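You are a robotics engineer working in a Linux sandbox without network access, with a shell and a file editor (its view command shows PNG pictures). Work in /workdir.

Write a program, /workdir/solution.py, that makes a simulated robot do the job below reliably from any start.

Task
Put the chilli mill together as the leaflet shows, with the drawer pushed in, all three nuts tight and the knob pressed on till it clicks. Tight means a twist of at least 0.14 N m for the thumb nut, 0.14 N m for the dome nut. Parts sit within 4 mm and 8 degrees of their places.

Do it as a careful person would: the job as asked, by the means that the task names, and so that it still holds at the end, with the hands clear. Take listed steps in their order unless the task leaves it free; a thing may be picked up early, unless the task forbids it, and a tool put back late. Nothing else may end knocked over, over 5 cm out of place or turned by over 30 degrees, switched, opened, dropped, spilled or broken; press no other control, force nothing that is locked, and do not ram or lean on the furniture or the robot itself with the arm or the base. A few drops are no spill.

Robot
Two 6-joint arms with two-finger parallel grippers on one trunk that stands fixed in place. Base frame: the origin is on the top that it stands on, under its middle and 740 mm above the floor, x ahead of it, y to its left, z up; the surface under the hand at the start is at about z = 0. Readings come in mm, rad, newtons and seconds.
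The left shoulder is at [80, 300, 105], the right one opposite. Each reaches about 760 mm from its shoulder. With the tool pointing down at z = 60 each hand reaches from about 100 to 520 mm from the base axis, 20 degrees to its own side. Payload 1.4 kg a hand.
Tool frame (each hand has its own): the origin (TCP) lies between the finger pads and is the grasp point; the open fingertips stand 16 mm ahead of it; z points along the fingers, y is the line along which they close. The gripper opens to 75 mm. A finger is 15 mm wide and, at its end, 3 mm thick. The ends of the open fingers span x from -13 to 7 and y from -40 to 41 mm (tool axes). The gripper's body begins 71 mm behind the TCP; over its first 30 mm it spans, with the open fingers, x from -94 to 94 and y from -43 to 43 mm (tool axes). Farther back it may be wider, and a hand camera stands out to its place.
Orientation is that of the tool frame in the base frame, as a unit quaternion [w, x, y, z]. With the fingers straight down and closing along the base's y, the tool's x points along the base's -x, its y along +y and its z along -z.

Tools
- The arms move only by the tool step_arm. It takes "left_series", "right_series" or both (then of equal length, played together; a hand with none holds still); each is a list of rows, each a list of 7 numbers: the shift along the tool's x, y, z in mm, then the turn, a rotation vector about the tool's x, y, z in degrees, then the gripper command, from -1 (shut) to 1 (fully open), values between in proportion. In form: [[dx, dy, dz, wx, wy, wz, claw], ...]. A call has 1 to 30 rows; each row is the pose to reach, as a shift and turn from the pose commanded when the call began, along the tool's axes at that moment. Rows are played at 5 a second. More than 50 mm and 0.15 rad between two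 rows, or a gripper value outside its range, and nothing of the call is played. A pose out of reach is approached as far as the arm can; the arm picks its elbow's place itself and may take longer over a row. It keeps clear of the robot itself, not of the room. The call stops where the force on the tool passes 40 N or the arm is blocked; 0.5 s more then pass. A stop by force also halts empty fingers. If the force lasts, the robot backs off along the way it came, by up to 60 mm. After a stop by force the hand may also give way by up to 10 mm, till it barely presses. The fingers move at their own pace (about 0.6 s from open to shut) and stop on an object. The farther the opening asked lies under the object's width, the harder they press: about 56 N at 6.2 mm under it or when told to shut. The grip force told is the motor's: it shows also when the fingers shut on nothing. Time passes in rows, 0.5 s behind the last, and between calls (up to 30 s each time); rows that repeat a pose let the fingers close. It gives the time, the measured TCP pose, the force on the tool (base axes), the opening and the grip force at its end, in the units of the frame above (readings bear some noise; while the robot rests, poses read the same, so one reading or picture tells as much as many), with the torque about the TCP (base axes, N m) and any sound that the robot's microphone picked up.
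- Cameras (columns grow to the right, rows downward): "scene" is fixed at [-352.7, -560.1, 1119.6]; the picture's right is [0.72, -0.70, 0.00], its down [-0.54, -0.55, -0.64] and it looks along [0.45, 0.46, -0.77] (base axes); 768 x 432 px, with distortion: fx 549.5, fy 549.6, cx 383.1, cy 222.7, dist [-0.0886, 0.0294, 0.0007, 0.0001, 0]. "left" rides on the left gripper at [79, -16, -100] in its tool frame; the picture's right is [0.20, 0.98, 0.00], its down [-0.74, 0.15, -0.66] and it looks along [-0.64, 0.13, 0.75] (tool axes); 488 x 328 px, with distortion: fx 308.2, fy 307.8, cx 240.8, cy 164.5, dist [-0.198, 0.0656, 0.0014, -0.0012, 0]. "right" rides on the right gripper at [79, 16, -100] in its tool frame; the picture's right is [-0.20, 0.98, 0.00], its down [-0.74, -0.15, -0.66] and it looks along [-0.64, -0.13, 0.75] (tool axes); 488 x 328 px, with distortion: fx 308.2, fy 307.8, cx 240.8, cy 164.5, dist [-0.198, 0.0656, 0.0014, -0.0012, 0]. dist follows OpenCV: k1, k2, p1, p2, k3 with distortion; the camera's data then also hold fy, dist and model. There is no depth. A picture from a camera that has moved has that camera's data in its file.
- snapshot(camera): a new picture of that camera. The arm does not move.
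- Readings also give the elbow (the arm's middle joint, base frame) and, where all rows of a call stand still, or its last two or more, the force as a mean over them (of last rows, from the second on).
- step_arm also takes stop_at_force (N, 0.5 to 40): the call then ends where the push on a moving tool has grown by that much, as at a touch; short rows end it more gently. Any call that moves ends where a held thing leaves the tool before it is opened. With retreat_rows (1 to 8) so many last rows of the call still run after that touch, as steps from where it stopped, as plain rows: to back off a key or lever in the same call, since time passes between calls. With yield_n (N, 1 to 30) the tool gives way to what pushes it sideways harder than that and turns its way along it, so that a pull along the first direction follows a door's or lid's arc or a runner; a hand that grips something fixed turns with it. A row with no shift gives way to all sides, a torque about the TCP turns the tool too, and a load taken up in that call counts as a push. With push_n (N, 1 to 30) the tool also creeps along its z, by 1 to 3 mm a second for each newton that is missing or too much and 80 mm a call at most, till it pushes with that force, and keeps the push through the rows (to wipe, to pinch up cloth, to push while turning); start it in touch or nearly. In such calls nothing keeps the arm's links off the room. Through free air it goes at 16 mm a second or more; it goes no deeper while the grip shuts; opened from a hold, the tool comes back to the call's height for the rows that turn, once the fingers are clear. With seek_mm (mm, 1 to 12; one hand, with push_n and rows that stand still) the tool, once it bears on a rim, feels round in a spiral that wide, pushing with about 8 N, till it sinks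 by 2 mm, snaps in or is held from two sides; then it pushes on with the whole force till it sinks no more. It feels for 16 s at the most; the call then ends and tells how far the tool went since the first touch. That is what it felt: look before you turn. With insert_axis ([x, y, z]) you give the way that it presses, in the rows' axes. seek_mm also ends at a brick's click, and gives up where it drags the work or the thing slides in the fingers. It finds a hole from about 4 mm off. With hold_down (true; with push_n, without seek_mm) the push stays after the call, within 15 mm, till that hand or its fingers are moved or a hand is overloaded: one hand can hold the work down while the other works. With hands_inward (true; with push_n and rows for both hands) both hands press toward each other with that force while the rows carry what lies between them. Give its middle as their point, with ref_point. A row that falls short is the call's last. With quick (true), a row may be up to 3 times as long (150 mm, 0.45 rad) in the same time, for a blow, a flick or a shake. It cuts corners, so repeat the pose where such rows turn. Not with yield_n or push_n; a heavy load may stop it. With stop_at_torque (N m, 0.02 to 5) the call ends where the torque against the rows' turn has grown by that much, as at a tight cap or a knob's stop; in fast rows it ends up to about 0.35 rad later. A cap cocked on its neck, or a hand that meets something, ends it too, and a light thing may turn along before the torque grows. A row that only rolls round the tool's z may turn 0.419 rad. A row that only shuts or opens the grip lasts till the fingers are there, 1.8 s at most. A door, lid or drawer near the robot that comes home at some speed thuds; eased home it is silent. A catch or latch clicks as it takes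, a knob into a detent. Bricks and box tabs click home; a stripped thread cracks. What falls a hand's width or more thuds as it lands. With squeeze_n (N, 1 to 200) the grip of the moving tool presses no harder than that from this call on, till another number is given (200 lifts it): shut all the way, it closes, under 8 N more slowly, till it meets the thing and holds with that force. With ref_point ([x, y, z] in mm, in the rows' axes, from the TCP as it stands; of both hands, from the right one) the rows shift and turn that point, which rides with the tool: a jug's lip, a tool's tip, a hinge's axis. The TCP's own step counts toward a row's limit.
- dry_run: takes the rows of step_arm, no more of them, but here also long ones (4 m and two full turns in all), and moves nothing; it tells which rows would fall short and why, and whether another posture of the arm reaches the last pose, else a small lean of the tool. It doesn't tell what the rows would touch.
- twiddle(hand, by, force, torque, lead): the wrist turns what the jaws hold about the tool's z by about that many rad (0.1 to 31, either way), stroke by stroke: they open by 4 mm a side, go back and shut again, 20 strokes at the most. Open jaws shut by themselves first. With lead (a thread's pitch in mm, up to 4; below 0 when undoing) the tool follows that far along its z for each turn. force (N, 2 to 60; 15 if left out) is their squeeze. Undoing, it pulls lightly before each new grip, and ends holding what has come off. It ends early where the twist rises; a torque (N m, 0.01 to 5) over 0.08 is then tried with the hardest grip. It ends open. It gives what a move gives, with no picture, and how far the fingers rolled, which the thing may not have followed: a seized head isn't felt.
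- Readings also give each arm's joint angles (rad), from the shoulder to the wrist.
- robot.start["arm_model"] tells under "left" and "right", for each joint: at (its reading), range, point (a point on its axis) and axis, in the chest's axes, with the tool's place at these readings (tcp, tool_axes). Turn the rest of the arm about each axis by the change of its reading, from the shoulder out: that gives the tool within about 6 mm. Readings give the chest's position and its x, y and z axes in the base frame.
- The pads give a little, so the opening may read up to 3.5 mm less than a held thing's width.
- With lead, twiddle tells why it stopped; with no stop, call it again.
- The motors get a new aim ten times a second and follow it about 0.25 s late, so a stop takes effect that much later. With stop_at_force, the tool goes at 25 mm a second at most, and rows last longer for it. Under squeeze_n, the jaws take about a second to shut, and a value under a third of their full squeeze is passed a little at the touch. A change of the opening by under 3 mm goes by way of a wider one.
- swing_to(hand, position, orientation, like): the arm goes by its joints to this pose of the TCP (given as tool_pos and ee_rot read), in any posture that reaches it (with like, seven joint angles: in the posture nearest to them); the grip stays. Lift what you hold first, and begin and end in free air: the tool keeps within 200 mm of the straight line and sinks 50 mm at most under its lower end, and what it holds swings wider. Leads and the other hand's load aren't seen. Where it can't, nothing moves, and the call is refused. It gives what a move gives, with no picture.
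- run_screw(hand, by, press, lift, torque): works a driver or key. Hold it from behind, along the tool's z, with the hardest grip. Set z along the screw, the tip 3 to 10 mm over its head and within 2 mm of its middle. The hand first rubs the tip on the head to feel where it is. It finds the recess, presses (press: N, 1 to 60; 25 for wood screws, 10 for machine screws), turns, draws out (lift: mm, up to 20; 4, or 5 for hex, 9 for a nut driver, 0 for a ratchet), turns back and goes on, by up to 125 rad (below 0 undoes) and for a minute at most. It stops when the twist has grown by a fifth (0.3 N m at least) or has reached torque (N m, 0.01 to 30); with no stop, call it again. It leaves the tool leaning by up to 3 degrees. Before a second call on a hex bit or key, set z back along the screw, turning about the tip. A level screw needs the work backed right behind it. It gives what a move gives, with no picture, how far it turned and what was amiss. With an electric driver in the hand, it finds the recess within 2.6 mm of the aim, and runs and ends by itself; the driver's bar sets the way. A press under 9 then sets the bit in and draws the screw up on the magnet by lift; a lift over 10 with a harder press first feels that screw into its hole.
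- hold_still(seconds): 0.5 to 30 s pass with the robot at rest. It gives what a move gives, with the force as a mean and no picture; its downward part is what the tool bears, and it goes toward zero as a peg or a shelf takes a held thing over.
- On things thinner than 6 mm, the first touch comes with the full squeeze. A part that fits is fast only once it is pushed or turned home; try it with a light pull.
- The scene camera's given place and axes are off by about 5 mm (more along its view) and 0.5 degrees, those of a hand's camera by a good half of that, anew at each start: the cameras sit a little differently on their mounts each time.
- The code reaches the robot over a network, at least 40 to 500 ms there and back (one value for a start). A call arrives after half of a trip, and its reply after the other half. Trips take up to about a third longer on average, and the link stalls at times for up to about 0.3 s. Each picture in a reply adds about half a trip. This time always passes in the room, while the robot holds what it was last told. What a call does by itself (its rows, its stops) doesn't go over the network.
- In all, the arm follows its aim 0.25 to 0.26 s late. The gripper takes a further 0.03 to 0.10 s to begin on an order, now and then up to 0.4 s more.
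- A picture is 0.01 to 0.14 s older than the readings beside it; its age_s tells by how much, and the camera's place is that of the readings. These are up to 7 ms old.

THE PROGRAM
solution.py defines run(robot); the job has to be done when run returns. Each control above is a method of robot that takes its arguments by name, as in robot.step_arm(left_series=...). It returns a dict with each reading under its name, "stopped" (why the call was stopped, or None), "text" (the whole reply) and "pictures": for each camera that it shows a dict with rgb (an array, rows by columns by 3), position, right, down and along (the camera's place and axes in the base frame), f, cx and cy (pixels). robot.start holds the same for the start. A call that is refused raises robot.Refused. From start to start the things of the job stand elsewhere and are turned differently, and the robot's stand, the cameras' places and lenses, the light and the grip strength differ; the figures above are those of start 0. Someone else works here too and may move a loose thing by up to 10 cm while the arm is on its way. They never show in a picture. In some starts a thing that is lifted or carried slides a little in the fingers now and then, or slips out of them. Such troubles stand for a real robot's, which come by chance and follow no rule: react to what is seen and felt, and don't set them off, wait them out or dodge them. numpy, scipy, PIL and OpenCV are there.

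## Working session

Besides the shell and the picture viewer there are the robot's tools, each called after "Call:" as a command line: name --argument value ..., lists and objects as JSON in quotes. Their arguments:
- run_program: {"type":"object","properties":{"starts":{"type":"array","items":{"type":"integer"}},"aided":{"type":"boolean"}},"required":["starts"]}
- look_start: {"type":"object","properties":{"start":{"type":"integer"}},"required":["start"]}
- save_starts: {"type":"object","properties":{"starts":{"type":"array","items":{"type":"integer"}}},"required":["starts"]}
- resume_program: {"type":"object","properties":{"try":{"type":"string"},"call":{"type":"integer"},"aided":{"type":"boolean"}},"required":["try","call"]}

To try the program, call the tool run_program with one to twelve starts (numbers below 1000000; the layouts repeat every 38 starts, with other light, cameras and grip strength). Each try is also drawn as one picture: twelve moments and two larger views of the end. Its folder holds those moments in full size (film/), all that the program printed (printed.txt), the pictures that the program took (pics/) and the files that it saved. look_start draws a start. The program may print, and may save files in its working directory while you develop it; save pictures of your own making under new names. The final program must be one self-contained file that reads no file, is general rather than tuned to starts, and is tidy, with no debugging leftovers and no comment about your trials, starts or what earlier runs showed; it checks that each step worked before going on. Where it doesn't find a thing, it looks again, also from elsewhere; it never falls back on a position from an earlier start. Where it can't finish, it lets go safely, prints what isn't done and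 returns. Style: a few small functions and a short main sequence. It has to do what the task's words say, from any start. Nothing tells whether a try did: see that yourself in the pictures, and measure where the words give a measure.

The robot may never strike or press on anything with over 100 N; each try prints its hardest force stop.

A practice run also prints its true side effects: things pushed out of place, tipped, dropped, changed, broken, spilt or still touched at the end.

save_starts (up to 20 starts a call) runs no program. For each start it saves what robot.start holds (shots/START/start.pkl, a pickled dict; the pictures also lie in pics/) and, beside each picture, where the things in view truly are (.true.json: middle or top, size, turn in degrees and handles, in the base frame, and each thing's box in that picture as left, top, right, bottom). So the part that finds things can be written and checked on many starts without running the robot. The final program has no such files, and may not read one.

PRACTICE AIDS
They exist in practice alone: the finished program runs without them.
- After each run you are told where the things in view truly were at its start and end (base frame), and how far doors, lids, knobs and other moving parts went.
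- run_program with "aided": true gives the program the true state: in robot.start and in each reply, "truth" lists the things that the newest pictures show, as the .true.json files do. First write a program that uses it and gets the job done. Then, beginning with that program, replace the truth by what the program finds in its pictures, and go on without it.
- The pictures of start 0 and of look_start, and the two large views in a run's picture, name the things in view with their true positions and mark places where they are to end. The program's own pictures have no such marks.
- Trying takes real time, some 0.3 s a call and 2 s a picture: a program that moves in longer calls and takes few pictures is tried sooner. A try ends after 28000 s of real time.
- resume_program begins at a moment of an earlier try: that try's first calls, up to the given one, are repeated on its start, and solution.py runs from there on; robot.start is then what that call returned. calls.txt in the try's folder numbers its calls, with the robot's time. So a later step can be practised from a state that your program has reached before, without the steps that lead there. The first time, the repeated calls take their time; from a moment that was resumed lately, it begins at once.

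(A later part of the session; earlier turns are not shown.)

```bash
cd /workdir/dev; wc -l src/*.py; cat src/10_geometry.py src/40_arm.py
```

```text
   70 src/10_geometry.py
  194 src/20_shapes.py
  183 src/30_vision.py
  353 src/40_arm.py
  236 src/50_plan.py
   89 src/60_find.py
  229 src/65_search.py
  164 src/70_handle.py
  333 src/80_fit.py
   57 src/90_main.py
 1908 total
"""Puts the chilli mill together as its leaflet shows.

Lengths are in mm and poses are 4 x 4 matrices. A twist is a shift followed by a rotation vector
in degrees, like a row of step_arm. Things are located by fitting their edges to the pictures.
"""
from contextlib import suppress
from dataclasses import dataclass, field
from functools import cache, cached_property
from itertools import product

import cv2
import numpy as np
from numpy.linalg import inv, norm
from scipy.ndimage import maximum_filter, minimum_filter
from scipy.spatial.transform import Rotation


class Trouble(Exception):
    """A step did not work."""


# ---------------------------------------------------------------- geometry

def unit(v):
    return v / np.maximum(norm(v, axis=-1, keepdims=True), 1e-9)


def frame(axes, origin):
    pose = np.zeros(np.shape(axes)[:-2] + (4, 4))
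    pose[..., :3, :3], pose[..., :3, 3], pose[..., 3, 3] = axes, origin, 1
    return pose


def twist(x):
    x = np.asarray(x, float)
    axes = Rotation.from_rotvec(x.reshape(-1, 6)[:, 3:], degrees=True).as_matrix()
    return frame(axes.reshape(x.shape[:-1] + (3, 3)), x[..., :3])


def untwist(pose):
    turn = Rotation.from_matrix(pose[..., :3, :3].reshape(-1, 3, 3)).as_rotvec(degrees=True)
    return np.concatenate([pose[..., :3, 3], turn.reshape(pose.shape[:-2] + (3,))], -1)


def move(x=0, y=0, z=0, roll=0, pitch=0, yaw=0):
    """The pose of a twist; arrays give an array of poses."""
    return twist(np.stack(np.broadcast_arrays(x, y, z, roll, pitch, yaw), -1))


def apply(pose, points):
    return points @ np.swapaxes(pose[..., :3, :3], -1, -2) + pose[..., None, :3, 3]


def spread(*sigmas):
    return np.diag(np.square(sigmas, dtype=float))


def lean(pose):
    """Degrees between a pose's z and the vertical."""
    return np.degrees(np.arccos(np.clip(pose[..., 2, 2], -1, 1)))


def heading(pose):
    return np.degrees(np.arctan2(pose[..., 1, 0] - pose[..., 0, 1], pose[..., 0, 0] + pose[..., 1, 1]))


def wrap(angle, period=360):
    return (angle + period / 2) % period - period / 2


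# ---------------------------------------------------------------- arms

PAD = 9                     # the middle of the finger pads lies this far ahead of the TCP
OPEN = 75
AXES = (2, 1, 1, 1, 0, 2)   # of the joints: swivel, shoulder, elbow, wrist pitch, wrist yaw, roll
STIFFNESS = np.array([80, 80, 80, 10, 10, 10])     # of the joints, N m per rad
# How far a joint sags, and how far friction keeps it behind its aim: in rad, without and per unit of leverage.
SAG = np.array([(0, -3.3, -22, -4.5, 0, 0), (0, 7.9, 22.4, 26.3, 0, 0)]) / 1000
DRAG = np.array([(5, 1.2, 5.6, 7.5, 17, 14), (0, 16.2, 12, 50, 0, 0)]) / 1000
# Errors of the readings: joint offsets, sag of the pitch joints, place of the base, and a rest that varies with posture.
ERRORS = spread(*[0.025] * 6, *[0.015] * 3, 11, 11, 3, *[0.004] * 6)

# Rods that the robot keeps apart, as (frame, start, end, radius): foot, shoulder, upper arm, forearm, wrist, hand.
RODS = [(7, (16, 84, 38), (16, -84, 38), 26), (0, (6, 0, 91), (14, 0, 103), 55), (1, (27, 0, -11), (226, 0, 22), 38),
        (2, (-36, 0, -21), (250, 0, -22), 53), (3, (0, 0, -33), (74, 0, 74), 31), (6, (-44, 0, -168), (-44, 0, -166), 35),
        *((6, (1, 37 * side, 15), (x, 57 * side, -63), 3) for side in (1, -1) for x in (3, -98)),
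        (6, (-41, 63, -65), (-41, -63, -65), 1)]
MAST_RODS = np.array([(-6, 0, 6), (10, 0, 69)]), np.array([(2, 0, 13), (-203, 0, 531)]), np.array([61, 20])


def rod_gap(some, others):
    """The least gap between two sets of rods, each given as (starts, extents, radii)."""
    u, v, w = some[1][..., None, :], others[1][..., None, :, :], some[0][..., None, :] - others[0][..., None, :, :]
    uu, uv, vv, uw, vw = (np.einsum('...k,...k', a, b) for a, b in ((u, u), (u, v), (v, v), (u, w), (v, w)))
    s = np.clip((uv * vw - uw * vv) / (uu * vv - uv ** 2 + 1e-6), 0, 1)
    t = np.clip((uv * s + vw) / vv, 0, 1)
    s = np.clip((uv * t - uw) / uu, 0, 1)
    return (norm(w + s[..., None] * u - t[..., None] * v, axis=-1) - some[2][:, None] - others[2]).min((-1, -2))


def spin(axis, angle):
    """Poses turned about one coordinate axis by angles in radians."""
    pose = np.zeros(np.shape(angle) + (4, 4)) + np.eye(4)
    a, b = (axis + 1) % 3, (axis + 2) % 3
    pose[..., a, a] = pose[..., b, b] = np.cos(angle)
    pose[..., b, a], pose[..., a, b] = np.sin(angle), -np.sin(angle)
    return pose


def hand_balls(side, opening):
    """The hand as rows of (x, y, z, radius, room wanted) in the tool's frame."""
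    balls = []
    for z, count in ((13.2, 4), (8, 4), (2, 4), (-5, 5), (-13, 5), (-24, 5), (-38, 5), (-54, 4)):
        radius = np.interp(z, (-62, -13, 13.6), (14, 3.6, 1.5))
        back = np.interp(z, (-62, -13, 13.6), (-74, -33, -7))
        balls += [(x, y * (opening / 2 + radius), z, radius, np.interp(z, (-30, 13), (12, 4)))
                  for x in np.linspace(back + radius, 7 - radius, count) for y in (1, -1)]
    balls += [(x, y, -86, 20, 14) for x in (-78, -44, -8) for y in (-30, 0, 30)]
    balls += [(-44, 0, z, 38, 15) for z in (-115, -160)]
    y = -16 if side == 'left' else 16
    return np.array(balls + [(85, y, -107, 26, 12), (55, y, -108, 9, 12), (30, y, -116, 9, 12), (5, y, -124, 9, 12)])


def hand_cover(tool, opening):
    """The parts of the hand that show in its camera."""
    return [Thing(shape, tool @ move(y=side * opening / 2)) for side, shape in FINGERS.items()] + [Thing(PALM, tool)]


class Arm:
    """One arm: its kinematics, the errors of its readings as learnt from pictures, and its moves."""

    def __init__(self, robot, side):
        self.robot, self.side, self.twin = robot, side, None
        model, chest = robot.start['arm_model'][side], np.array(robot.start['chest position'])
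        joints = [0, 1, 3, 4, 5, 6]
        points, axes = np.array(model['point'])[joints] + chest, np.array(model['axis'])[joints]
        tool = frame(Rotation.from_matrix(np.transpose(model['tool_axes'])).as_matrix(), model['tcp'] + chest)
        wrist = points[4] + axes[4] * ((points[5] - points[4]) @ axes[4])
        self.base = points[0] * (1, 1, 0)
        self.shoulder = norm((points[1] - self.base)[:2]), points[1, 2]
        self.lengths = norm(np.diff([*points[1:4], wrist], axis=0), axis=1)
        self.offset = (tool[:3, 3] - wrist) @ tool[:3, :3]
        self.links = [move(*self.base), move(self.shoulder[0], 0, self.shoulder[1]), move(self.lengths[0]),
                      move(self.lengths[1]), move(self.lengths[2], pitch=90), move()]
        self.read = self.inverse(tool)
        ranges = np.array(model['range'])[joints]
        middle = (self.read + ranges.mean(1) - np.array(model['at'])[joints]) * (0, 1, 1, 1, 0, 0)
        self.limits = middle - np.ptp(ranges, axis=1) / 2, middle + np.ptp(ranges, axis=1) / 2
        self.limits[0][2] = 0.25                                # the elbow stays bent

        self.stated_mount = inv(tool) @ View(robot.start['pictures'][side]).pose
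        self.mount, self.mount_spread = self.stated_mount, spread(2, 2, 3.5, 0.2, 0.2, 0.2)
        self.error, self.error_spread = np.zeros(18), ERRORS
        self.sighted_at, self.white = self.read, np.full(3, 160)
        self.aim, self.adrift = self.read, True                 # adrift: the commanded pose is not known exactly
        self.trim = np.zeros((2, 6))                            # corrects SAG and DRAG
        self.claw, self.opening = 1.0, robot.start[side + '_width']
        self.load, self.grip = None, None                       # the thing held, and its pose in the tool's frame
        self.parked = self.nearest(move(*self.base, yaw=55 * np.sign(self.base[1])) @ move(170, 0, 250, pitch=160))

    def chain(self, joints):
        """The frames of the six joints and of the tool."""
        frames, pose = [], np.eye(4)
        for k, link in enumerate(self.links):
            pose = pose @ link @ spin(AXES[k], joints[..., k])
            frames.append(pose)
        return frames + [pose @ move(*self.offset)]

    def forward(self, joints):
        return self.chain(joints)[-1]

    def inverse(self, tool):
        """Joint angles for tool poses; the elbow is straight for a pose out of reach."""
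        x, y, z = np.moveaxis(apply(tool, -self.offset[None])[..., 0, :] - self.base, -1, 0)
        swivel = np.arctan2(y, x)
        local = spin(2, -swivel) @ tool
        pitch = np.arctan2(-local[..., 2, 2], local[..., 0, 2])
        yaw = np.arcsin(np.clip(-local[..., 1, 2], -1, 1))
        roll = np.arctan2(local[..., 1, 0], local[..., 1, 1])
        upper, fore, hand = self.lengths
        out, down = np.hypot(x, y) - self.shoulder[0] - hand * np.cos(pitch), self.shoulder[1] - z - hand * np.sin(pitch)
        elbow = np.arccos(np.clip((out ** 2 + down ** 2 - upper ** 2 - fore ** 2) / (2 * upper * fore), -1, 1))
        shoulder = np.arctan2(down, out) - np.arctan2(fore * np.sin(elbow), upper + fore * np.cos(elbow))
        return np.stack([swivel, shoulder, elbow, pitch - shoulder - elbow, yaw, roll], -1)

    def leverage(self, joints):
        """A measure of the weight that each joint bears."""
        reach = self.lengths * np.cos(np.cumsum(joints[..., 1:4], -1)) * (1, 1, 2)
        leverage = np.zeros(joints.shape)
        leverage[..., 1:4] = np.cumsum(reach[..., ::-1], -1)[..., ::-1] / 300
        return leverage

    def bias(self, read, error):
        """True joint angles less their readings."""
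        return error[..., :6] + error[..., 12:] + error[..., [6, 6, 7, 8, 6, 6]] * self.leverage(read)

    def tool_at(self, read, error=None):
        """Where the tool truly is at these readings."""
        error = self.error if error is None else error
        tool = self.forward(read + self.bias(read, error))
        tool[..., :3, 3] += error[..., 9:12]
        return tool

    def joints_for(self, tool):
        """The readings at which the tool is truly at these poses."""
        true = self.inverse(move(*-self.error[9:12]) @ tool)
        return true - self.bias(true - self.bias(true, self.error), self.error)

    def nearest(self, tool, point=(0, 0, 0)):
        """Joints for tool poses; where the joint limits ask for it, the tool leans about a point of it."""
        low, high = self.limits[0] + 0.05, self.limits[1] - 0.05
        joints, wanted = self.joints_for(tool), tool @ move(*point)

        def miss(joints):
            return untwist(inv(wanted) @ self.tool_at(joints) @ move(*point)) * (1, 1, 1, 0.3, 0.3, 0.3)

        for _ in range(10 * np.any((joints < low) | (joints > high))):
            joints = np.clip(joints, low, high)
            error = miss(joints)[..., None]
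            slopes = (np.stack([miss(joints + step) for step in 1e-4 * np.eye(6)], -2) - error[..., None, :, 0]) / 1e-4
            downhill = -(slopes @ error)[..., 0]
            slopes *= ~np.where(downhill < 0, joints <= low, joints >= high)[..., None]
            step = np.linalg.solve(slopes @ np.swapaxes(slopes, -1, -2) + 30 * np.eye(6), slopes @ error)[..., 0]
            joints = joints - step / np.maximum(abs(step).max(-1, keepdims=True) / 0.25, 1)
        return np.clip(joints, low, high)

    def slack(self, joints):
        return np.minimum(joints - self.limits[0], self.limits[1] - joints)

    def rods(self, joints):
        frames = self.chain(joints) + [spin(2, 0 * joints[..., 0]) @ move(*self.base)]
        y = -np.sign(self.base[1])
        rods = [*RODS, (6, (87, 16 * y, -110), (82, 27 * y, -112), 12)]
        ends = np.stack([apply(frames[k], np.array([start, end])) for k, start, end, _ in rods], -3)
        return ends[..., 0, :], ends[..., 1, :] - ends[..., 0, :], np.array([rod[3] for rod in rods])

    def self_gap(self, joints):
        """About the room that is left before the robot keeps the arm off itself, the mast or the other arm."""
        rods, other = self.rods(joints), self.twin.rods(self.twin.read if self.twin.load else self.twin.parked)
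        trunk, hand, limb = ([rods[0][..., k, :], rods[1][..., k, :], rods[2][k]] for k in (slice(3), slice(5, None), slice(3, None)))
        return np.minimum(rod_gap(hand, trunk), rod_gap(limb, [np.concatenate(both) for both in zip(other, MAST_RODS)]))

    def allows(self, tool):
        """Ask the robot whether it lets the tool come down to a pose."""
        above, there = self.nearest(np.array([move(z=120) @ tool, tool]))
        path = np.r_[np.linspace(self.read, above, 5)[1:], np.linspace(above, there, 5)[1:]]
        rows = untwist(inv(self.forward(self.aim)) @ self.forward(path + self.lead(path, self.ways(path))))
        text = self.robot.dry_run(**{self.side + '_series': np.c_[rows, np.zeros(8)].tolist()})['text']
        return 'last pose' not in text or 'another posture' in text

    @property
    def tool(self):
        return self.tool_at(self.read)

    def balls(self, joints, opening):
        """Middles, radii and room wanted of balls that cover the hand and the arm."""
        frames = self.chain(joints + self.bias(joints, self.error))
        hand = hand_balls(self.side, opening)
        middles = [apply(frames[6], hand[:, :3])]
        middles += [apply(frames[k], np.outer(np.linspace(0.4, 1, 4), (self.lengths[k - 1], 0, 0))) for k in (1, 2)]
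        middles += [apply(frames[3], np.array([(74, 0, 40), (74, 0, 75)]))]
        return (np.concatenate(middles, -2) + self.error[9:12],
                np.r_[hand[:, 3], [45] * 8, 37, 37], np.r_[hand[:, 4], [20] * 10])

    def body(self):
        """The arm as things that the other one keeps clear of."""
        frames = self.chain(self.read + self.bias(self.read, self.error))
        return [Thing(shape, move(*self.error[9:12]) @ frames[k]) for shape, k in ((LINK, 1), (LINK, 2), (WRIST, 3), (HAND, 6))]

    def call(self, control, **arguments):
        """Use one of the robot's controls and take in its readings; a stop cancels the aims of both arms."""
        try:
            reply = getattr(self.robot, control)(**arguments)
        except self.robot.Refused as refusal:
            self.adrift = True
            raise Trouble('a move is refused: %s' % refusal)
        axes = Rotation.from_quat(np.roll(reply[self.side + '_ee_rot'], -1)).as_matrix()
        self.read = self.inverse(frame(axes, reply[self.side + '_tool_pos']))
        self.opening = reply[self.side + '_width']
        if self.load:
            self.load.pose = self.tool @ self.grip
        if reply['stopped']:
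            self.adrift = self.twin.adrift = True
        if 'out of reach' in reply['text']:
            self.adrift = True
            raise Trouble('a place is out of reach for the %s arm' % self.side)
        return reply

    def reset_aim(self):
        """Command the pose that the arm has."""
        self.aim, here = self.read, self.forward(self.read)
        with suppress(Trouble):
            self.call('swing_to', hand=self.side, position=here[:3, 3].tolist(),
                      orientation=np.roll(Rotation.from_matrix(here[:3, :3]).as_quat(), 1).tolist())
            self.adrift = False

    def command(self, aims, claws=None, **options):
        """Send joint aims as they are, in rows short enough for step_arm."""
        claws = np.broadcast_to(self.claw if claws is None else claws, len(aims))
        if self.adrift:
            self.reset_aim()
        rows, last = [], self.aim
        for aim, claw in zip(np.clip(aims, self.limits[0] + 0.003, self.limits[1] - 0.003), claws):
            count = int(strides(self.forward(np.linspace(last, aim, 9))).sum() * (0.39 if 'quick' in options else 1.15)) + 1
            rows += [(joints, claw) for joints in np.linspace(last, aim, count + 1)[1:]]
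            last = aim
        for first in range(0, len(rows), 30):
            joints, claws = map(np.array, zip(*rows[first:first + 30]))
            series = np.c_[untwist(inv(self.forward(self.aim)) @ self.forward(joints)), claws]
            self.aim, self.claw = joints[-1], claws[-1]
            reply = self.call('step_arm', **{self.side + '_series': series.tolist()}, **options)
            if reply['stopped']:
                break
        return reply

    def lead(self, joints, way):
        """How far the aims must lie beyond joints that move a way, from -1 to 1."""
        leverage = self.leverage(joints)
        return way * (DRAG[0] + DRAG[1] * abs(leverage) + self.trim[1]) - SAG[0] - SAG[1] * leverage + self.trim[0]

    def ways(self, path):
        return np.clip(np.diff(path, axis=0, prepend=self.read[None]) / 0.0015, -1, 1)

    def ahead(self, path):
        """The aims that take the joints along a path in spite of friction, sag and the wrist's lag."""
        lag = np.diff(path, axis=0, append=path[-1:]) * (0, 0, 0, 0.45, 0.45, 0.45)
        return path + self.lead(path, self.ways(path)) + lag

    def follow(self, path, rest=2, **options):
        aims = self.ahead(np.atleast_2d(path))
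        return self.command([*aims, *[aims[-1]] * rest], **options)

    def line(self, goal, speed=100):
        """Joints for rows along a straight line to a tool pose, at about that many mm a second."""
        start = self.tool
        change = untwist(inv(start) @ goal)
        count = int(max(norm(change[:3]), 3 * norm(change[3:])) * 5 / speed) + 1
        return self.nearest(start @ twist(np.outer(np.arange(1, count + 1) / count, change)))

    def settle(self, path, within=1.0):
        """Follow a path through free air, then creep up on its end, learning the trim."""
        trim = self.trim
        for _ in range(5):
            way = self.ways(path)[-1]
            self.follow(path, rest=1)
            path, miss = path[-1:], np.clip(path[-1] - self.read, -0.012, 0.012) * (abs(way) == 1)
            self.trim = np.clip(0.97 * self.trim + 0.35 * np.array([miss, miss * way]), -0.012, 0.012)
            off = norm((self.forward(path[0]) - self.forward(self.read))[:3, 3])
            if off < within:
                return
        if off > 5:
            self.trim = trim
            raise Trouble('the %s arm does not get to its place' % self.side)

    def strain(self, joints, point, force):
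        """How far the aims must lie beyond these joints to exert a force at a point."""
        frames = self.chain(joints)
        torques = [np.cross(point - f[:3, 3], force) @ f[:3, axis] for f, axis in zip(frames, AXES)]
        return np.array(torques) / 1000 / STIFFNESS

    def skid(self, point):
        """How a point of the hand gives way for each mm that it is pushed up."""
        yielded = self.tool_at(self.read + self.strain(self.read, point, (0, 0, 0.1)))
        shift = apply(yielded @ inv(self.tool), point)[0] - point
        return shift / shift[2]

    def set_opening(self, opening, **options):
        claw = np.clip(2 * opening / OPEN - 1, -1, 1)
        if claw != self.claw or options:
            self.command([self.read + self.lead(self.read, 0)] * 2, claw, **options)

    def snapshot(self):
        view = View(self.robot.snapshot(camera=self.side)['pictures'][self.side])
        self.read = self.inverse(view.pose @ inv(self.stated_mount))
        self.anchor(view)
        return view

    def anchor(self, view):
        """Place the camera, the fingers and the load where the arm is now believed to be."""
        tool = self.tool
        view.pose = tool @ self.mount
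        view.cover = hand_cover(tool, self.opening)
        if self.load:
            self.load.pose = tool @ self.grip

    def sight_fingers(self, view):
        """Learn from the fingers' edges how the camera sits on the hand."""
        edges = view.edges(view.cover[:2])
        edges = edges[apply(inv(self.tool), edges[:, 0])[:, 2] > -50]
        fit = fit_edges(view, edges, view.pose, self.mount_spread)
        if fit.support > 0.3:
            self.mount, self.mount_spread = self.mount @ inv(twist(fit.twist)), fit.spread + spread(*[0.1] * 3, *[0.02] * 3)
            self.anchor(view)
        return fit

    def sight(self, view, fixed, others):
        """Learn the arm's errors from where fixed things show; doubt what was learnt before if they fit badly."""
        keep = np.exp(-norm(self.read - self.sighted_at) / 0.5)
        fade = np.r_[np.ones(12), [keep] * 6]
        self.error, self.error_spread = self.error * fade, fade[:, None] * self.error_spread * fade
        self.error_spread[12:, 12:] += spread(4, 4, 4, 4, 4, 8) * (1.25 - keep ** 2) / 1e6
        self.sighted_at = self.read
        self.anchor(view)
        error, tool, edges, best = self.error, self.tool, view.edges(fixed, others), Fit(np.zeros(6), None, 0.3)
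        slopes = -untwist(inv(tool) @ self.tool_at(self.read, error + 1e-4 * np.eye(18))).T / 1e-4
        for known, handicap in ((self.error_spread, 0), (self.error_spread + ERRORS / 2, 0.1)):
            prior = slopes @ known @ slopes.T
            fit = fit_edges(view, edges, tool, prior)
            if fit.support - handicap > best.support and fit.length > 250 + 4000 * handicap:
                best, gain = fit, known @ slopes.T @ inv(prior)
                self.error, self.error_spread = error + gain @ fit.twist, known - gain @ (prior - fit.spread) @ gain.T
            if best.support > 0.47 or fit.length < 650:
                break
        self.anchor(view)
        return best


def strides(tools):
    """The steps between tool poses as shares of the longest row that step_arm takes."""
    steps = untwist(inv(tools[:-1]) @ tools[1:])
    return np.maximum(norm(steps[:, :3], axis=1) / 50, norm(steps[:, 3:], axis=1) / 8.5)
```

```bash
cd /workdir/dev; cat src/20_shapes.py src/50_plan.py
```

```text
# ---------------------------------------------------------------- shapes

def lathe(*profile, at=(0, 0, 0), sides=32):
    """A solid of revolution from (radius, height) pairs; six sides give a hexagon by its flats."""
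    angle = np.arange(sides) * 2 * np.pi / sides
    grow = 1 / np.cos(np.pi / sides) ** (1 if sides == 6 else 0.6)
    ring = grow * np.c_[np.cos(angle), np.sin(angle), 0 * angle]
    return np.array([r * ring + (0, 0, z) for r, z in profile]) + at


def tube(inner, outer, z0, z1, **options):
    return lathe((inner, z0), (outer, z0), (outer, z1), (inner, z1), (inner, z0), **options)


def loft(*rectangles):
    """A solid through rectangles given as (x0, x1, y0, y1, z)."""
    return np.array([[(x0, y0, z), (x1, y0, z), (x1, y1, z), (x0, y1, z)]
                     for x0, x1, y0, y1, z in rectangles], float)


def box(x0, x1, y0, y1, z0, z1):
    middle = ((x0 + x1) / 2,) * 2 + ((y0 + y1) / 2,) * 2
    return loft((*middle, z0), (x0, x1, y0, y1, z0), (x0, x1, y0, y1, z1), (*middle, z1))


def mouth(radius, z, **options):
    """The rim of a hole in a flat top."""
    return lathe((radius + 1, z + 0.02), (radius, z + 0.02), (radius, z - 0.5), **options)


def along_x(solid):
    return solid[..., [2, 0, 1]]


def hidden(points, faces):
    """Which points lie behind one of the faces, seen from the origin."""
    normal = np.cross(faces[:, 2] - faces[:, 0], faces[:, 3] - faces[:, 1])
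    depth = (normal * faces[:, 0]).sum(1)
    front = depth < -1e-6
    faces, normal, depth = faces[front], normal[front], depth[front]
    ray = unit(points)
    behind = (points - 0.7 * ray) @ normal.T < depth
    for k in range(4):
        behind &= ray @ np.cross(faces[:, k], faces[:, k - 1]).T >= -1e-9
    return behind.any(1)


class Shape:
    """Solids as faces that hide, edge pieces that show and rounded blocks to keep clear of."""

    def __init__(self, *solids, step=1.5):
        faces, edges = [], []
        for rings in solids:
            onward = np.roll(rings, -1, 1)
            quads = np.stack([rings[:-1], onward[:-1], onward[1:], rings[1:]], 2)
            normal = unit(np.cross(quads[:, :, 2] - quads[:, :, 0], quads[:, :, 3] - quads[:, :, 1]))
            faces.append(quads.reshape(-1, 4, 3))
            edges.append(np.stack([rings[:-1], rings[1:], normal, np.roll(normal, 1, 1)], 2).reshape(-1, 4, 3))
            n = len(normal) - (not np.allclose(rings[0], rings[-1]))
            edges.append(np.stack([rings[1:], onward[1:], normal, np.roll(normal, -1, 0)], 2)[:n].reshape(-1, 4, 3))
        self.faces = np.concatenate(faces)
        start, end, left, right = np.concatenate(edges).transpose(1, 0, 2)
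        bend = (left * right).sum(1)
        count = np.ceil(norm(end - start, axis=1) / step - 1e-3).astype(int) * (bend < 0.9999)
        edge = np.repeat(np.arange(len(count)), count)
        self.pieces = (end - start)[edge] / count[edge, None]
        rank = np.arange(len(edge)) - (np.cumsum(count) - count)[edge]
        self.points = start[edge] + (rank[:, None] + 0.5) * self.pieces
        self.normals, self.sharp = np.stack([left[edge], right[edge]]), bend[edge] < 0.8
        low, high = (np.array([end(s, axis=(0, 1)) for s in solids]) for end in (np.min, np.max))
        round_ = np.array([s.shape[1] > 4 and np.ptp(s[0, :, 2]) == np.ptp(s[1, :, 2]) == 0 for s in solids])
        self.blocks = (low + high) / 2, (high - low) / 2, round_ * (high - low)[:, 1] / 2
        self.middle = (low.min(0) + high.max(0)) / 2
        self.radius = norm(self.points - self.middle, axis=1).max()

    def outline(self, eye):
        """Indices of the edge pieces that show from eye."""
        facing = (self.normals * unit(eye - self.points)).sum(2)
        rim = (facing[0] > 0) != (facing[1] > 0)
        index = np.flatnonzero(rim | self.sharp & (facing > 0.05).all(0))
        return index[~hidden(self.points[index] - eye, self.faces - eye)]

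    def distance(self, points):
        """Signed distance of points from the blocks."""
        nearest = np.inf
        for middle, half, corner in zip(*self.blocks):
            x, y, z = (abs(points[..., k] - middle[k]) - half[k] for k in range(3))
            flat = corner_distance(x + corner, y + corner) - corner
            nearest = np.minimum(nearest, corner_distance(flat, z))
        return nearest


def corner_distance(a, b):
    return np.sqrt(np.maximum(a, 0) ** 2 + np.maximum(b, 0) ** 2) + np.minimum(np.maximum(a, b), 0)


def case_shape():
    plate = loft((-54, 54, -79, 79, 72.15), (-55.4, 55.4, -80.9, 80.9, 72.15), (-55.4, 55.4, -80.9, 80.9, 79.8),
                 (-18.9, 18.9, -18.9, 18.9, 79.8), (-18.9, 18.9, -18.9, 18.9, 72.15), (0, 0, 0, 0, 72.15))
    body = along_x(loft((-29.5, 29.5, 21.3, 60.6, 35), (-29.5, 29.5, 21.3, 60.6, -54.8),
                        (-79.5, 79.5, 21.29, 72.14, -54.8), (-79.5, 79.5, 21.29, 72.14, 54.8), (0, 0, 50, 50, 54.8)))
    plinth = loft(*[(d - 76.1, 65.2 - d, d - 91, 91 - d, z) for d, z in
                    [(9, 0), (3, 0), (0.9, 0.9), (0, 3), (0, 4.5), (0.9, 6.3), (3, 7), (20, 7)]])
    studs = [lathe((3.9, 79.81), (2.7, 79.81), (2.7, 96.7), (1.9, 98), (0, 98), at=(0, y, 0), sides=16) for y in (66, -66)]
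    return Shape(plate, body, box(-73.2, 54.8, -79.5, 79.5, 7, 21.3), plinth, *studs, mouth(14.8, 72.15), step=3)


def drawer_solids():
    tray = loft((0, 0, 0, 0, 0), (-25.2, 65, -27.9, 27.9, 0), (-25.2, 65, -27.9, 27.9, 35.4),
                (-25.19, 61.5, -24.3, 24.3, 35.4), (-25.19, 61.5, -24.3, 24.3, 3.8), (0, 0, 0, 0, 3.8))
    pull = along_x(lathe((0, -54), (7, -54), (8.9, -51.9), (8.9, -42.9), (4.8, -42.9), (4.8, -32.4), sides=20))
    return tray, box(-32.4, -25.2, -32.7, 32.7, 0, 41.4), pull + (0, 0, 22.9)


def finger_shape(side):
    return Shape(loft(*[(x0, x1, *sorted((side * y0, side * y1)), z) for x0, x1, y0, y1, z in [
        (0, 0, 9, 9, -62), (-71.9, 6.6, 3.7, 27.7, -62), (-28.7, 6.7, 0.57, 7.2, -13),
        (-5.2, 6.5, -0.3, 2.6, 13.6), (0, 0, 1, 1, 13.6)]]))


CASE = case_shape()
BOARD = Shape(loft(*[(-159.4, 159.4, -379.5, 379.5, z) for z in (1, 8.6)], (0, 0, 0, 0, 8.6)), step=8)
BOARD_TOP, CASE_TOP = 10, 79.8
BOARD_UNDER_CASE = move(19.5, 0, -BOARD_TOP)
FINGERS = {side: finger_shape(side) for side in (1, -1)}
PALM = Shape(box(-94, 12, -50, 50, -82, -58), step=50)
HAND = Shape(box(-94, 12, -65, 65, -105, -58), box(-72, 7, -50, 50, -58, -13), box(-29, 7, -42, 42, -13, 14),
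             box(-90, 0, -45, 45, -260, -105), box(0, 108, -40, 40, -135, -82), step=50)
LINK = Shape(box(-40, 300, -45, 45, -45, 45), step=50)
WRIST = Shape(box(35, 110, -35, 35, 0, 110), step=50)
ARM_FOOT = Shape(box(-38, 38, -102, 102, 0, 22), box(-45, 45, -45, 45, 0, 75), lathe((0, 0), (50, 0), (50, 140), (0, 140)), step=50)
MAST_FOOT = Shape(lathe((0, 0), (52, 0), (52, 35), (0, 35)), lathe((0, 35), (36, 35), (36, 120), (0, 120)), step=50)
MAST = Shape(lathe((0, 0), (34, 0), (34, 600), (0, 600)), step=50)
DRAWER_LANE = Shape(box(-200, -50, -48, 48, 12, 60), step=50)
UNSEEN = Shape(box(-160, 160, -380, 380, 0, 140), step=50)
CLUTTER = Shape(lathe((0, 0), (22, 0), (22, 34), (0, 34), sides=8), step=50)
LEAFLET_ROOM = Shape(box(0, 120, -310, 310, 0, 290), step=50)


STEEL, IRON, BRASS, RED = (0.02, -0.02, -0.45), (0, 0.05, -1.35), (0.23, -0.98, -0.45), (0.98, -0.04, -1.45)
OAK, WALNUT = (0.27, -0.39, -0.85), (0.3, -0.24, -0.88)


@dataclass(frozen=True, eq=False)
class Kind:
    """A kind of part. Its frame is upright as fitted, with z through the place where it is gripped."""
    name: str
    shape: Shape
    tint: tuple             # as View.tints gives it
    symmetry: int           # yaws that look alike
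    width: float            # between the fingers
    heights: tuple          # of the finger pads
    tipping: float          # the lean from which it still falls back upright
    grip_step: int = 10     # degrees between the directions it can be gripped from


DRAWER = Kind('drawer', Shape(*drawer_solids(), step=2.5), OAK, 1, 56, (22, 28), 50, 180)
PULL = Kind('drawer pull', Shape(*(s + (66, 0, 0) for s in drawer_solids())), BRASS, 1, 0, (21,), 0)
SPINDLE = Kind('spindle', Shape(
    lathe((0, 0), (13.7, 0), (13.7, 6.8), (6.2, 22.4), (0, 22.4)), lathe((5.9, 22.4), (5.9, 99.1), (5.3, 99.6), (0, 99.6)),
    lathe((3.9, 99.6), (3.9, 109.4), (0, 109.4), sides=6),
    lathe((2.9, 109.4), (2.9, 120.4), (2, 121.9), (0, 121.9), sides=16)), STEEL, 6, 12, (54, 64), 10)
RING = Kind('burr ring', Shape(box(-17.8, 17.8, -17.8, 17.8, 0, 17.3), mouth(14.7, 17.3)), STEEL, 4, 36, (14, 16), 55, 90)
HOPPER = Kind('hopper', Shape(
    lathe((0, 0), (29.3, 0), (29.3, 58.1), (26.8, 58.1), (25.6, 25), (0, 25)), box(-8.8, 8.8, -61, 61, 0, 4.69),
    *[tube(3.4, 11, 0, 4.7, at=(0, y, 0), sides=20) for y in (66, -66)], step=2), RED, 2, 58.5, (42, 48), 40)
NUT = Kind('thumb nut', Shape(lathe((3.2, 0), (8.2, 0), (8.2, 5.1)), tube(3.2, 12.35, 5.1, 15)), BRASS, 36, 24.7, (10, 12), 38)
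LID = Kind('lid', Shape(tube(6.5, 25, 0, 5.5), tube(6.5, 29.6, 5.5, 8.1), tube(6.5, 11.85, 8.1, 20.9)), IRON, 36, 23.7, (17, 19), 70)
SPACER = Kind('spacer ring', Shape(tube(7.3, 16.8, 0, 11)), BRASS, 36, 33.6, (7.5, 9), 65)
CRANK = Kind('crank', Shape(
    lathe((0, 0), (10.8, 0), (10.8, 11.7), (0, 11.7)), mouth(4.25, 11.7, sides=6), box(-6.75, 6.75, -85.7, -5, 0.3, 5.4),
    lathe((4.9, 5.41), (3.9, 5.41), (3.9, 25.1), (2.9, 25.9), (0, 25.9), at=(0, -78.1, 0), sides=16)), STEEL, 1, 21.6, (8, 9.5), 45)
DOME = Kind('dome nut', Shape(lathe((0, 0), (12.4, 0), (12.4, 13.3), (9.9, 17.1), (4.95, 20), (0, 20.2))), STEEL, 36, 24.8, (8, 10), 50)
KNOB = Kind('knob', Shape(lathe((0, 0), (9.8, 0), (11.5, 11.4), (14.1, 21.5), (13.9, 28.7), (10.5, 34.1), (0, 35.1))),
            WALNUT, 36, 28, (23, 26), 20)
CRANK_PIN = Kind('crank pin', Shape(lathe((0, 5), (3.9, 5), (3.9, 26), (0, 26))), STEEL, 36, 7.8, (17, 19), 0)
PARTS = (DRAWER, SPINDLE, RING, HOPPER, NUT, NUT, LID, SPACER, CRANK, DOME, KNOB)


@dataclass(eq=False)
class Thing:
    shape: Shape
    pose: np.ndarray
    kind: Kind = None
    failed: list = field(default_factory=list)      # (carry, penalty, degrees it extends to) that did not work

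    @property
    def middle(self):
        return apply(self.pose, self.shape.middle)[0]

    def distance(self, points):
        return self.shape.distance((points - self.pose[:3, 3]) @ self.pose[:3, :3])


# ---------------------------------------------------------------- planning

BLOCKED = 1000              # the cost of a pose that collides or is out of reach
TOO_DEAR = 100
AZIMUTHS = np.arange(0, 360, 10)
TILTS = np.arange(-172.5, 181, 7.5)
SKEWS = [move(z=PAD - abs(angle) / 7, roll=angle) @ move(z=-PAD) for angle in (0, 12, -12, 24, -24, 36, -36)]


@cache
def grips(kind):
    """Tool poses in a part's frame by (azimuth, tilt, height), and what each costs by itself."""
    azimuth, tilt, height = np.meshgrid(AZIMUTHS, TILTS, kind.heights, indexing='ij')
    tools = move(z=height, yaw=azimuth) @ move(pitch=180 - tilt) @ move(z=-PAD)
    hand = hand_balls('left', kind.width + 6.5)
    gap = kind.shape.distance(apply(tools, hand[:, :3])) - hand[:, 3]
    clear = (gap > np.where(hand[:, 2] > -70, 2.5, 8)).all(-1) & (azimuth % kind.grip_step == 0)
    return tools, np.where(clear, ((tilt - 8) / 45) ** 2 + 0.05 * (height - kind.heights[0]), BLOCKED)


def without(things, *unwanted):
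    return [thing for thing in things if thing not in unwanted]


def lifted(pose, rise=30):
    """The way straight up from a pose."""
    return move(z=np.linspace(0, rise, 3)) @ pose


def shortfall(share):
    """The cost of having only this share of the room wanted."""
    return (np.maximum(1 - share, 0) ** 2).sum(-1) + BLOCKED * (share < 0).any(-1)


class Bench:
    """What is known of the things around the robot."""

    def __init__(self, robot):
        self.robot = robot
        self.arms = [Arm(robot, side) for side in ('left', 'right')]
        self.arms[0].twin, self.arms[1].twin = self.arms[::-1]
        self.case = self.board = None
        self.loose, self.fitted, self.clutter, self.lost, self.mistakes = [], [], [], [], []

    def near_arms(self):
        return [arm for arm in self.arms if abs(arm.base[1] - self.case.pose[1, 3]) < 760]

    def things(self):
        return [self.case, *self.fitted, *self.loose]

    def missing(self):
        kinds = [part.kind for part in self.loose + self.fitted]
        return [kind for kind in dict.fromkeys(PARTS) if kinds.count(kind) < PARTS.count(kind)]

    def off_board(self, points):
        """How far points lie outside the board's outline; below zero inside it."""
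        x, y, _ = np.moveaxis(abs((points - self.board.pose[:3, 3]) @ self.board.pose[:3, :3]), -1, 0)
        return corner_distance(x - 160, y - 380)

    def level(self, points):
        """The height of the table, the board or the case under points."""
        return BOARD_TOP * (self.off_board(points) < 0) + CASE_TOP * (self.case.distance(points * (1, 1, 0) + (0, 0, 60)) < 0)

    def way_out(self, part):
        """Poses straight up from a part till it is free; over the case that is above all of the mill."""
        foot = part.pose[:3, 3]
        rise = self.case.pose[2, 3] + (200 if self.fitted[1:] else 110) - foot[2] if self.level(foot) > CASE_TOP else 0
        return lifted(part.pose, max(rise, 30))

    def resting(self, shape, pose):
        """A pose moved up or down till the shape stands on what lies under it."""
        points = apply(pose, shape.points[::3])
        return move(z=(self.level(points) - points[:, 2]).max()) @ pose

    def forget(self, part):
        """A part is not where it was thought to be."""
        self.loose.remove(part)
        self.lost.append(part)
        self.mistakes.append(part)

    def fixtures(self):
        trunk = move(*np.mean([arm.error[9:11] for arm in self.arms], 0))
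        return [Thing(MAST_FOOT, trunk), Thing(MAST, trunk @ move(z=80, pitch=-20)),
                *(Thing(ARM_FOOT, trunk @ move(*arm.base)) for arm in self.arms)]

    def obstacles(self):
        return [*self.things(), *self.clutter, *self.fixtures(), Thing(LEAFLET_ROOM, self.board.pose @ move(178, pitch=18))]

    def crowding(self, points, radii, room, obstacles):
        """The cost of balls coming near the table, the board and the obstacles."""
        share = (np.minimum(points[..., 2], self.board.distance(points)) - radii) / np.maximum(room - 2.5, 1.5)
        radii, room = np.broadcast_to(radii, share.shape), np.broadcast_to(room, share.shape)
        for thing in obstacles:
            near = ((points - thing.middle) ** 2).sum(-1) < (thing.shape.radius + radii + room) ** 2
            if near.any():
                share[near] = np.minimum(share[near], (thing.distance(points[near]) - radii[near]) / room[near])
        return shortfall(share)

    def posture_cost(self, arm, joints, opening, obstacles):
        """What postures cost for being near joint limits or obstacles."""
        cost = 4 * shortfall((arm.slack(joints) - 0.03) / 0.15) + 0.4 * np.maximum(6 - arm.self_gap(joints), 0)
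        free = cost < BLOCKED
        if free.any():
            cost[free] += self.crowding(*arm.balls(joints[free], opening), obstacles) / 2
        return cost

    def stance_costs(self, kind, way, obstacles, so_far=0, skew=move()):
        """By (arm, azimuth, tilt, height), so_far plus the cost of gripping a part at way[0] and holding it along the way."""
        tools, own = grips(kind)
        tools = tools @ skew
        costs = np.where((own < BLOCKED) & (tools[..., :3, 2] @ way[0][2, :3] < -0.2), np.zeros((2, 1, 1, 1)) + so_far, BLOCKED)
        wide = min(kind.width + 12, OPEN)
        stances = [(way[0], 0, wide), (move(z=12) @ way[0], 38, wide)] + [(pose, 0, kind.width) for pose in way[1:]]
        for arm, cost in zip(self.arms, costs):
            for pose, back, opening in stances:
                free = cost < TOO_DEAR
                if free.any():
                    joints = arm.joints_for(pose @ tools[free] @ move(z=-back))
                    cost[free] += self.posture_cost(arm, joints, opening, obstacles + (arm.twin.body() if arm.twin.load else [])) / 2
            free = cost < TOO_DEAR
            middle, eyes = apply(way[0], kind.shape.middle), (way[0] @ tools[free] @ arm.mount)[:, None, :3, 3]
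            sight = middle + np.linspace(0.2, 0.8, 7)[:, None] * (eyes - middle)
            cost[free] += np.minimum(self.crowding(sight, 4, 10, obstacles), 4)
        return np.where(costs < TOO_DEAR, costs, BLOCKED)

    def route(self, arm, goal):
        """Joint rows from here to the goal, raised as far as what lies between asks."""
        ends = arm.tool_at(np.array([arm.read, goal]))
        inward = unit((arm.base - ends[:, :3, 3]) * (1, 1, 0))
        obstacles = without(self.obstacles() + arm.twin.body(), arm.load)
        best, least = None, np.inf
        for height, pull in [(0, 0)] + [(h, p) for h in (70, 120, 170, 220, 270, 330, 400) for p in (0, 70, -60)]:
            raised = ends.copy()
            raised[:, 2, 3] = np.maximum(raised[:, 2, 3], height)
            vias = [arm.read, *arm.nearest(raised)[:1], *arm.nearest(frame(raised[:, :3, :3], raised[:, :3, 3] + pull * inward)),
                    *arm.nearest(raised)[1:], goal] if height else [arm.read, goal]
            path = np.concatenate([np.linspace(a, b, int(2.4 * strides(arm.forward(np.linspace(a, b, 5))).sum()) + 2)[1:]
                                   for a, b in zip(vias, vias[1:]) if abs(a - b).max() > 0.01] or [[goal]])
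            if 0.3 * len(path) >= least:
                continue
            points, radii, room = arm.balls(path, arm.opening)
            if arm.load:
                carried = arm.load.shape.points[::len(arm.load.shape.points) // 60]
                points = np.concatenate([points, apply(arm.tool_at(path) @ arm.grip, carried)], 1)
                radii, room = np.r_[radii, [0] * len(carried)], np.r_[room, [4] * len(carried)]
            costs = self.crowding(points, radii, room + 16, obstacles)
            costs[:min(np.argmin(costs >= BLOCKED), 4)] /= 20      # the way out of a tight place
            cost = 0.3 * len(path) + 3 * costs.sum() + np.maximum(6 - arm.self_gap(path), 0).sum()
            if cost < least:
                best, least = path, cost
        if least >= 3 * BLOCKED:
            raise Trouble('there is no free way for the %s arm' % arm.side)
        return best[(len(best) - 1) % 2::2]


@dataclass
class Carry:
    """One way to take a part from where it lies to a goal."""
    cost: float
    arm: Arm
    tool: np.ndarray        # the grip, in the part's frame
    goal: np.ndarray
    final: bool = True      # or the goal is a stopover
    skew: np.ndarray = field(default_factory=move)      # the hand closes leaning sideways, and that tips the part

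    def pick(self, part):
        return part.pose @ self.tool @ self.skew


def cheapest(costs):
    return np.unravel_index(costs.argmin(), costs.shape)


def free_places(bench, part, obstacles, count=6):
    """Places on the board with room for a part, near it and the mill but apart from each other."""
    x, y = np.meshgrid(np.arange(-110, 111, 20), np.arange(-340, 341, 20))
    places = apply(bench.board.pose, np.c_[x.ravel(), y.ravel(), np.full(x.size, 25)])
    room = np.min([15 - bench.off_board(places), *(thing.distance(places) for thing in obstacles)], 0) - part.kind.width / 2
    worth = np.minimum(room, 65) - 0.08 * sum(norm(places - thing.middle, axis=1) for thing in (part, bench.case))
    found = []
    while len(found) < count and (room > 20).any():
        found.append(places[np.argmax(np.where(room > 20, worth, -np.inf))])
        room[norm(places - found[-1], axis=1) < 100] = 0
    return found


def stopovers(bench, part, leans):
    """Poses in which a part may be let go on the board, each with the pose that it then rests in."""
    obstacles = [Thing(DRAWER_LANE, bench.case.pose), *without(bench.obstacles(), part)]
    hinges = [unit(np.cross(part.pose[2, :3], (0, 0, 1)))] if lean(part.pose) < 160 else np.r_[np.eye(3)[:2], -np.eye(3)[:2]]
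    for place, angle, hinge, yaw in product(free_places(bench, part, obstacles), leans, hinges, range(0, 360, 30)):
        held, rest = (bench.resting(part.shape, move(*place, yaw=yaw) @ twist([0, 0, 0, *a * hinge]) @ move(*-part.shape.middle))
                      for a in (angle, angle * (angle > part.kind.tipping)))
        points = apply(held, part.shape.points[::8])
        if bench.off_board(points).max() < -4 and all(thing.distance(points).min() > 16 for thing in obstacles):
            yield held, rest


def pick_costs(bench, part, obstacles):
    """What each grip costs where a part lies, and the index of the skew that it needs."""
    (tools, own), costs = grips(part.kind), []
    for index, skew in enumerate(SKEWS):
        costs.append(bench.stance_costs(part.kind, bench.way_out(part), obstacles, own + 4 * ((index + 1) // 2), skew))
        for carry, penalty, angle in part.failed:
            near = norm(untwist(inv(tools @ skew) @ carry.tool @ carry.skew)[..., 3:], axis=-1) < angle
            costs[-1][bench.arms.index(carry.arm)] += penalty * near
        if costs[0].min() < 6:
            break
    return np.min(costs, 0), np.argmin(costs, 0)


def plan(bench, part, way, aside=False):
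    """The cheapest carry that brings a part to way[0] or, failing that, to where it can be gripped better."""
    kind, obstacles = part.kind, without(bench.obstacles(), part)
    tools, own = grips(kind)
    turns = np.arange(0, len(AZIMUTHS), len(AZIMUTHS) // kind.symmetry)
    there = bench.stance_costs(kind, way, obstacles)
    there = np.array([np.roll(there, -turn, 1) for turn in turns])
    here, skews = pick_costs(bench, part, obstacles)
    direct = here + there + BLOCKED * (aside | (skews > 0))
    turn, side, *grip = cheapest(direct)
    best = Carry(direct.min(), bench.arms[side], tools[tuple(grip)], way[0] @ move(yaw=AZIMUTHS[turns[turn]]))
    for leans, fee in (([0], 5), ([0.8 * kind.tipping, 90], 12)):
        if best.cost < fee + 1 or leans[0] and lean(part.pose) < 40:
            break
        for held, rest in stopovers(bench, part, leans):
            first = bench.stance_costs(kind, lifted(held), obstacles, np.where(here + fee < best.cost, here, BLOCKED))
            if first.min() + fee < min(best.cost, TOO_DEAR):
                second = bench.stance_costs(kind, lifted(rest), obstacles, own + there.min(0)).min()
                cost = fee + first.min() + min(second, 60 + lean(rest) / 5)
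                if cost < best.cost:
                    side, *grip = cheapest(first)
                    best = Carry(cost, bench.arms[side], tools[tuple(grip)], held, False, SKEWS[skews[(side, *grip)]])
    return best
```

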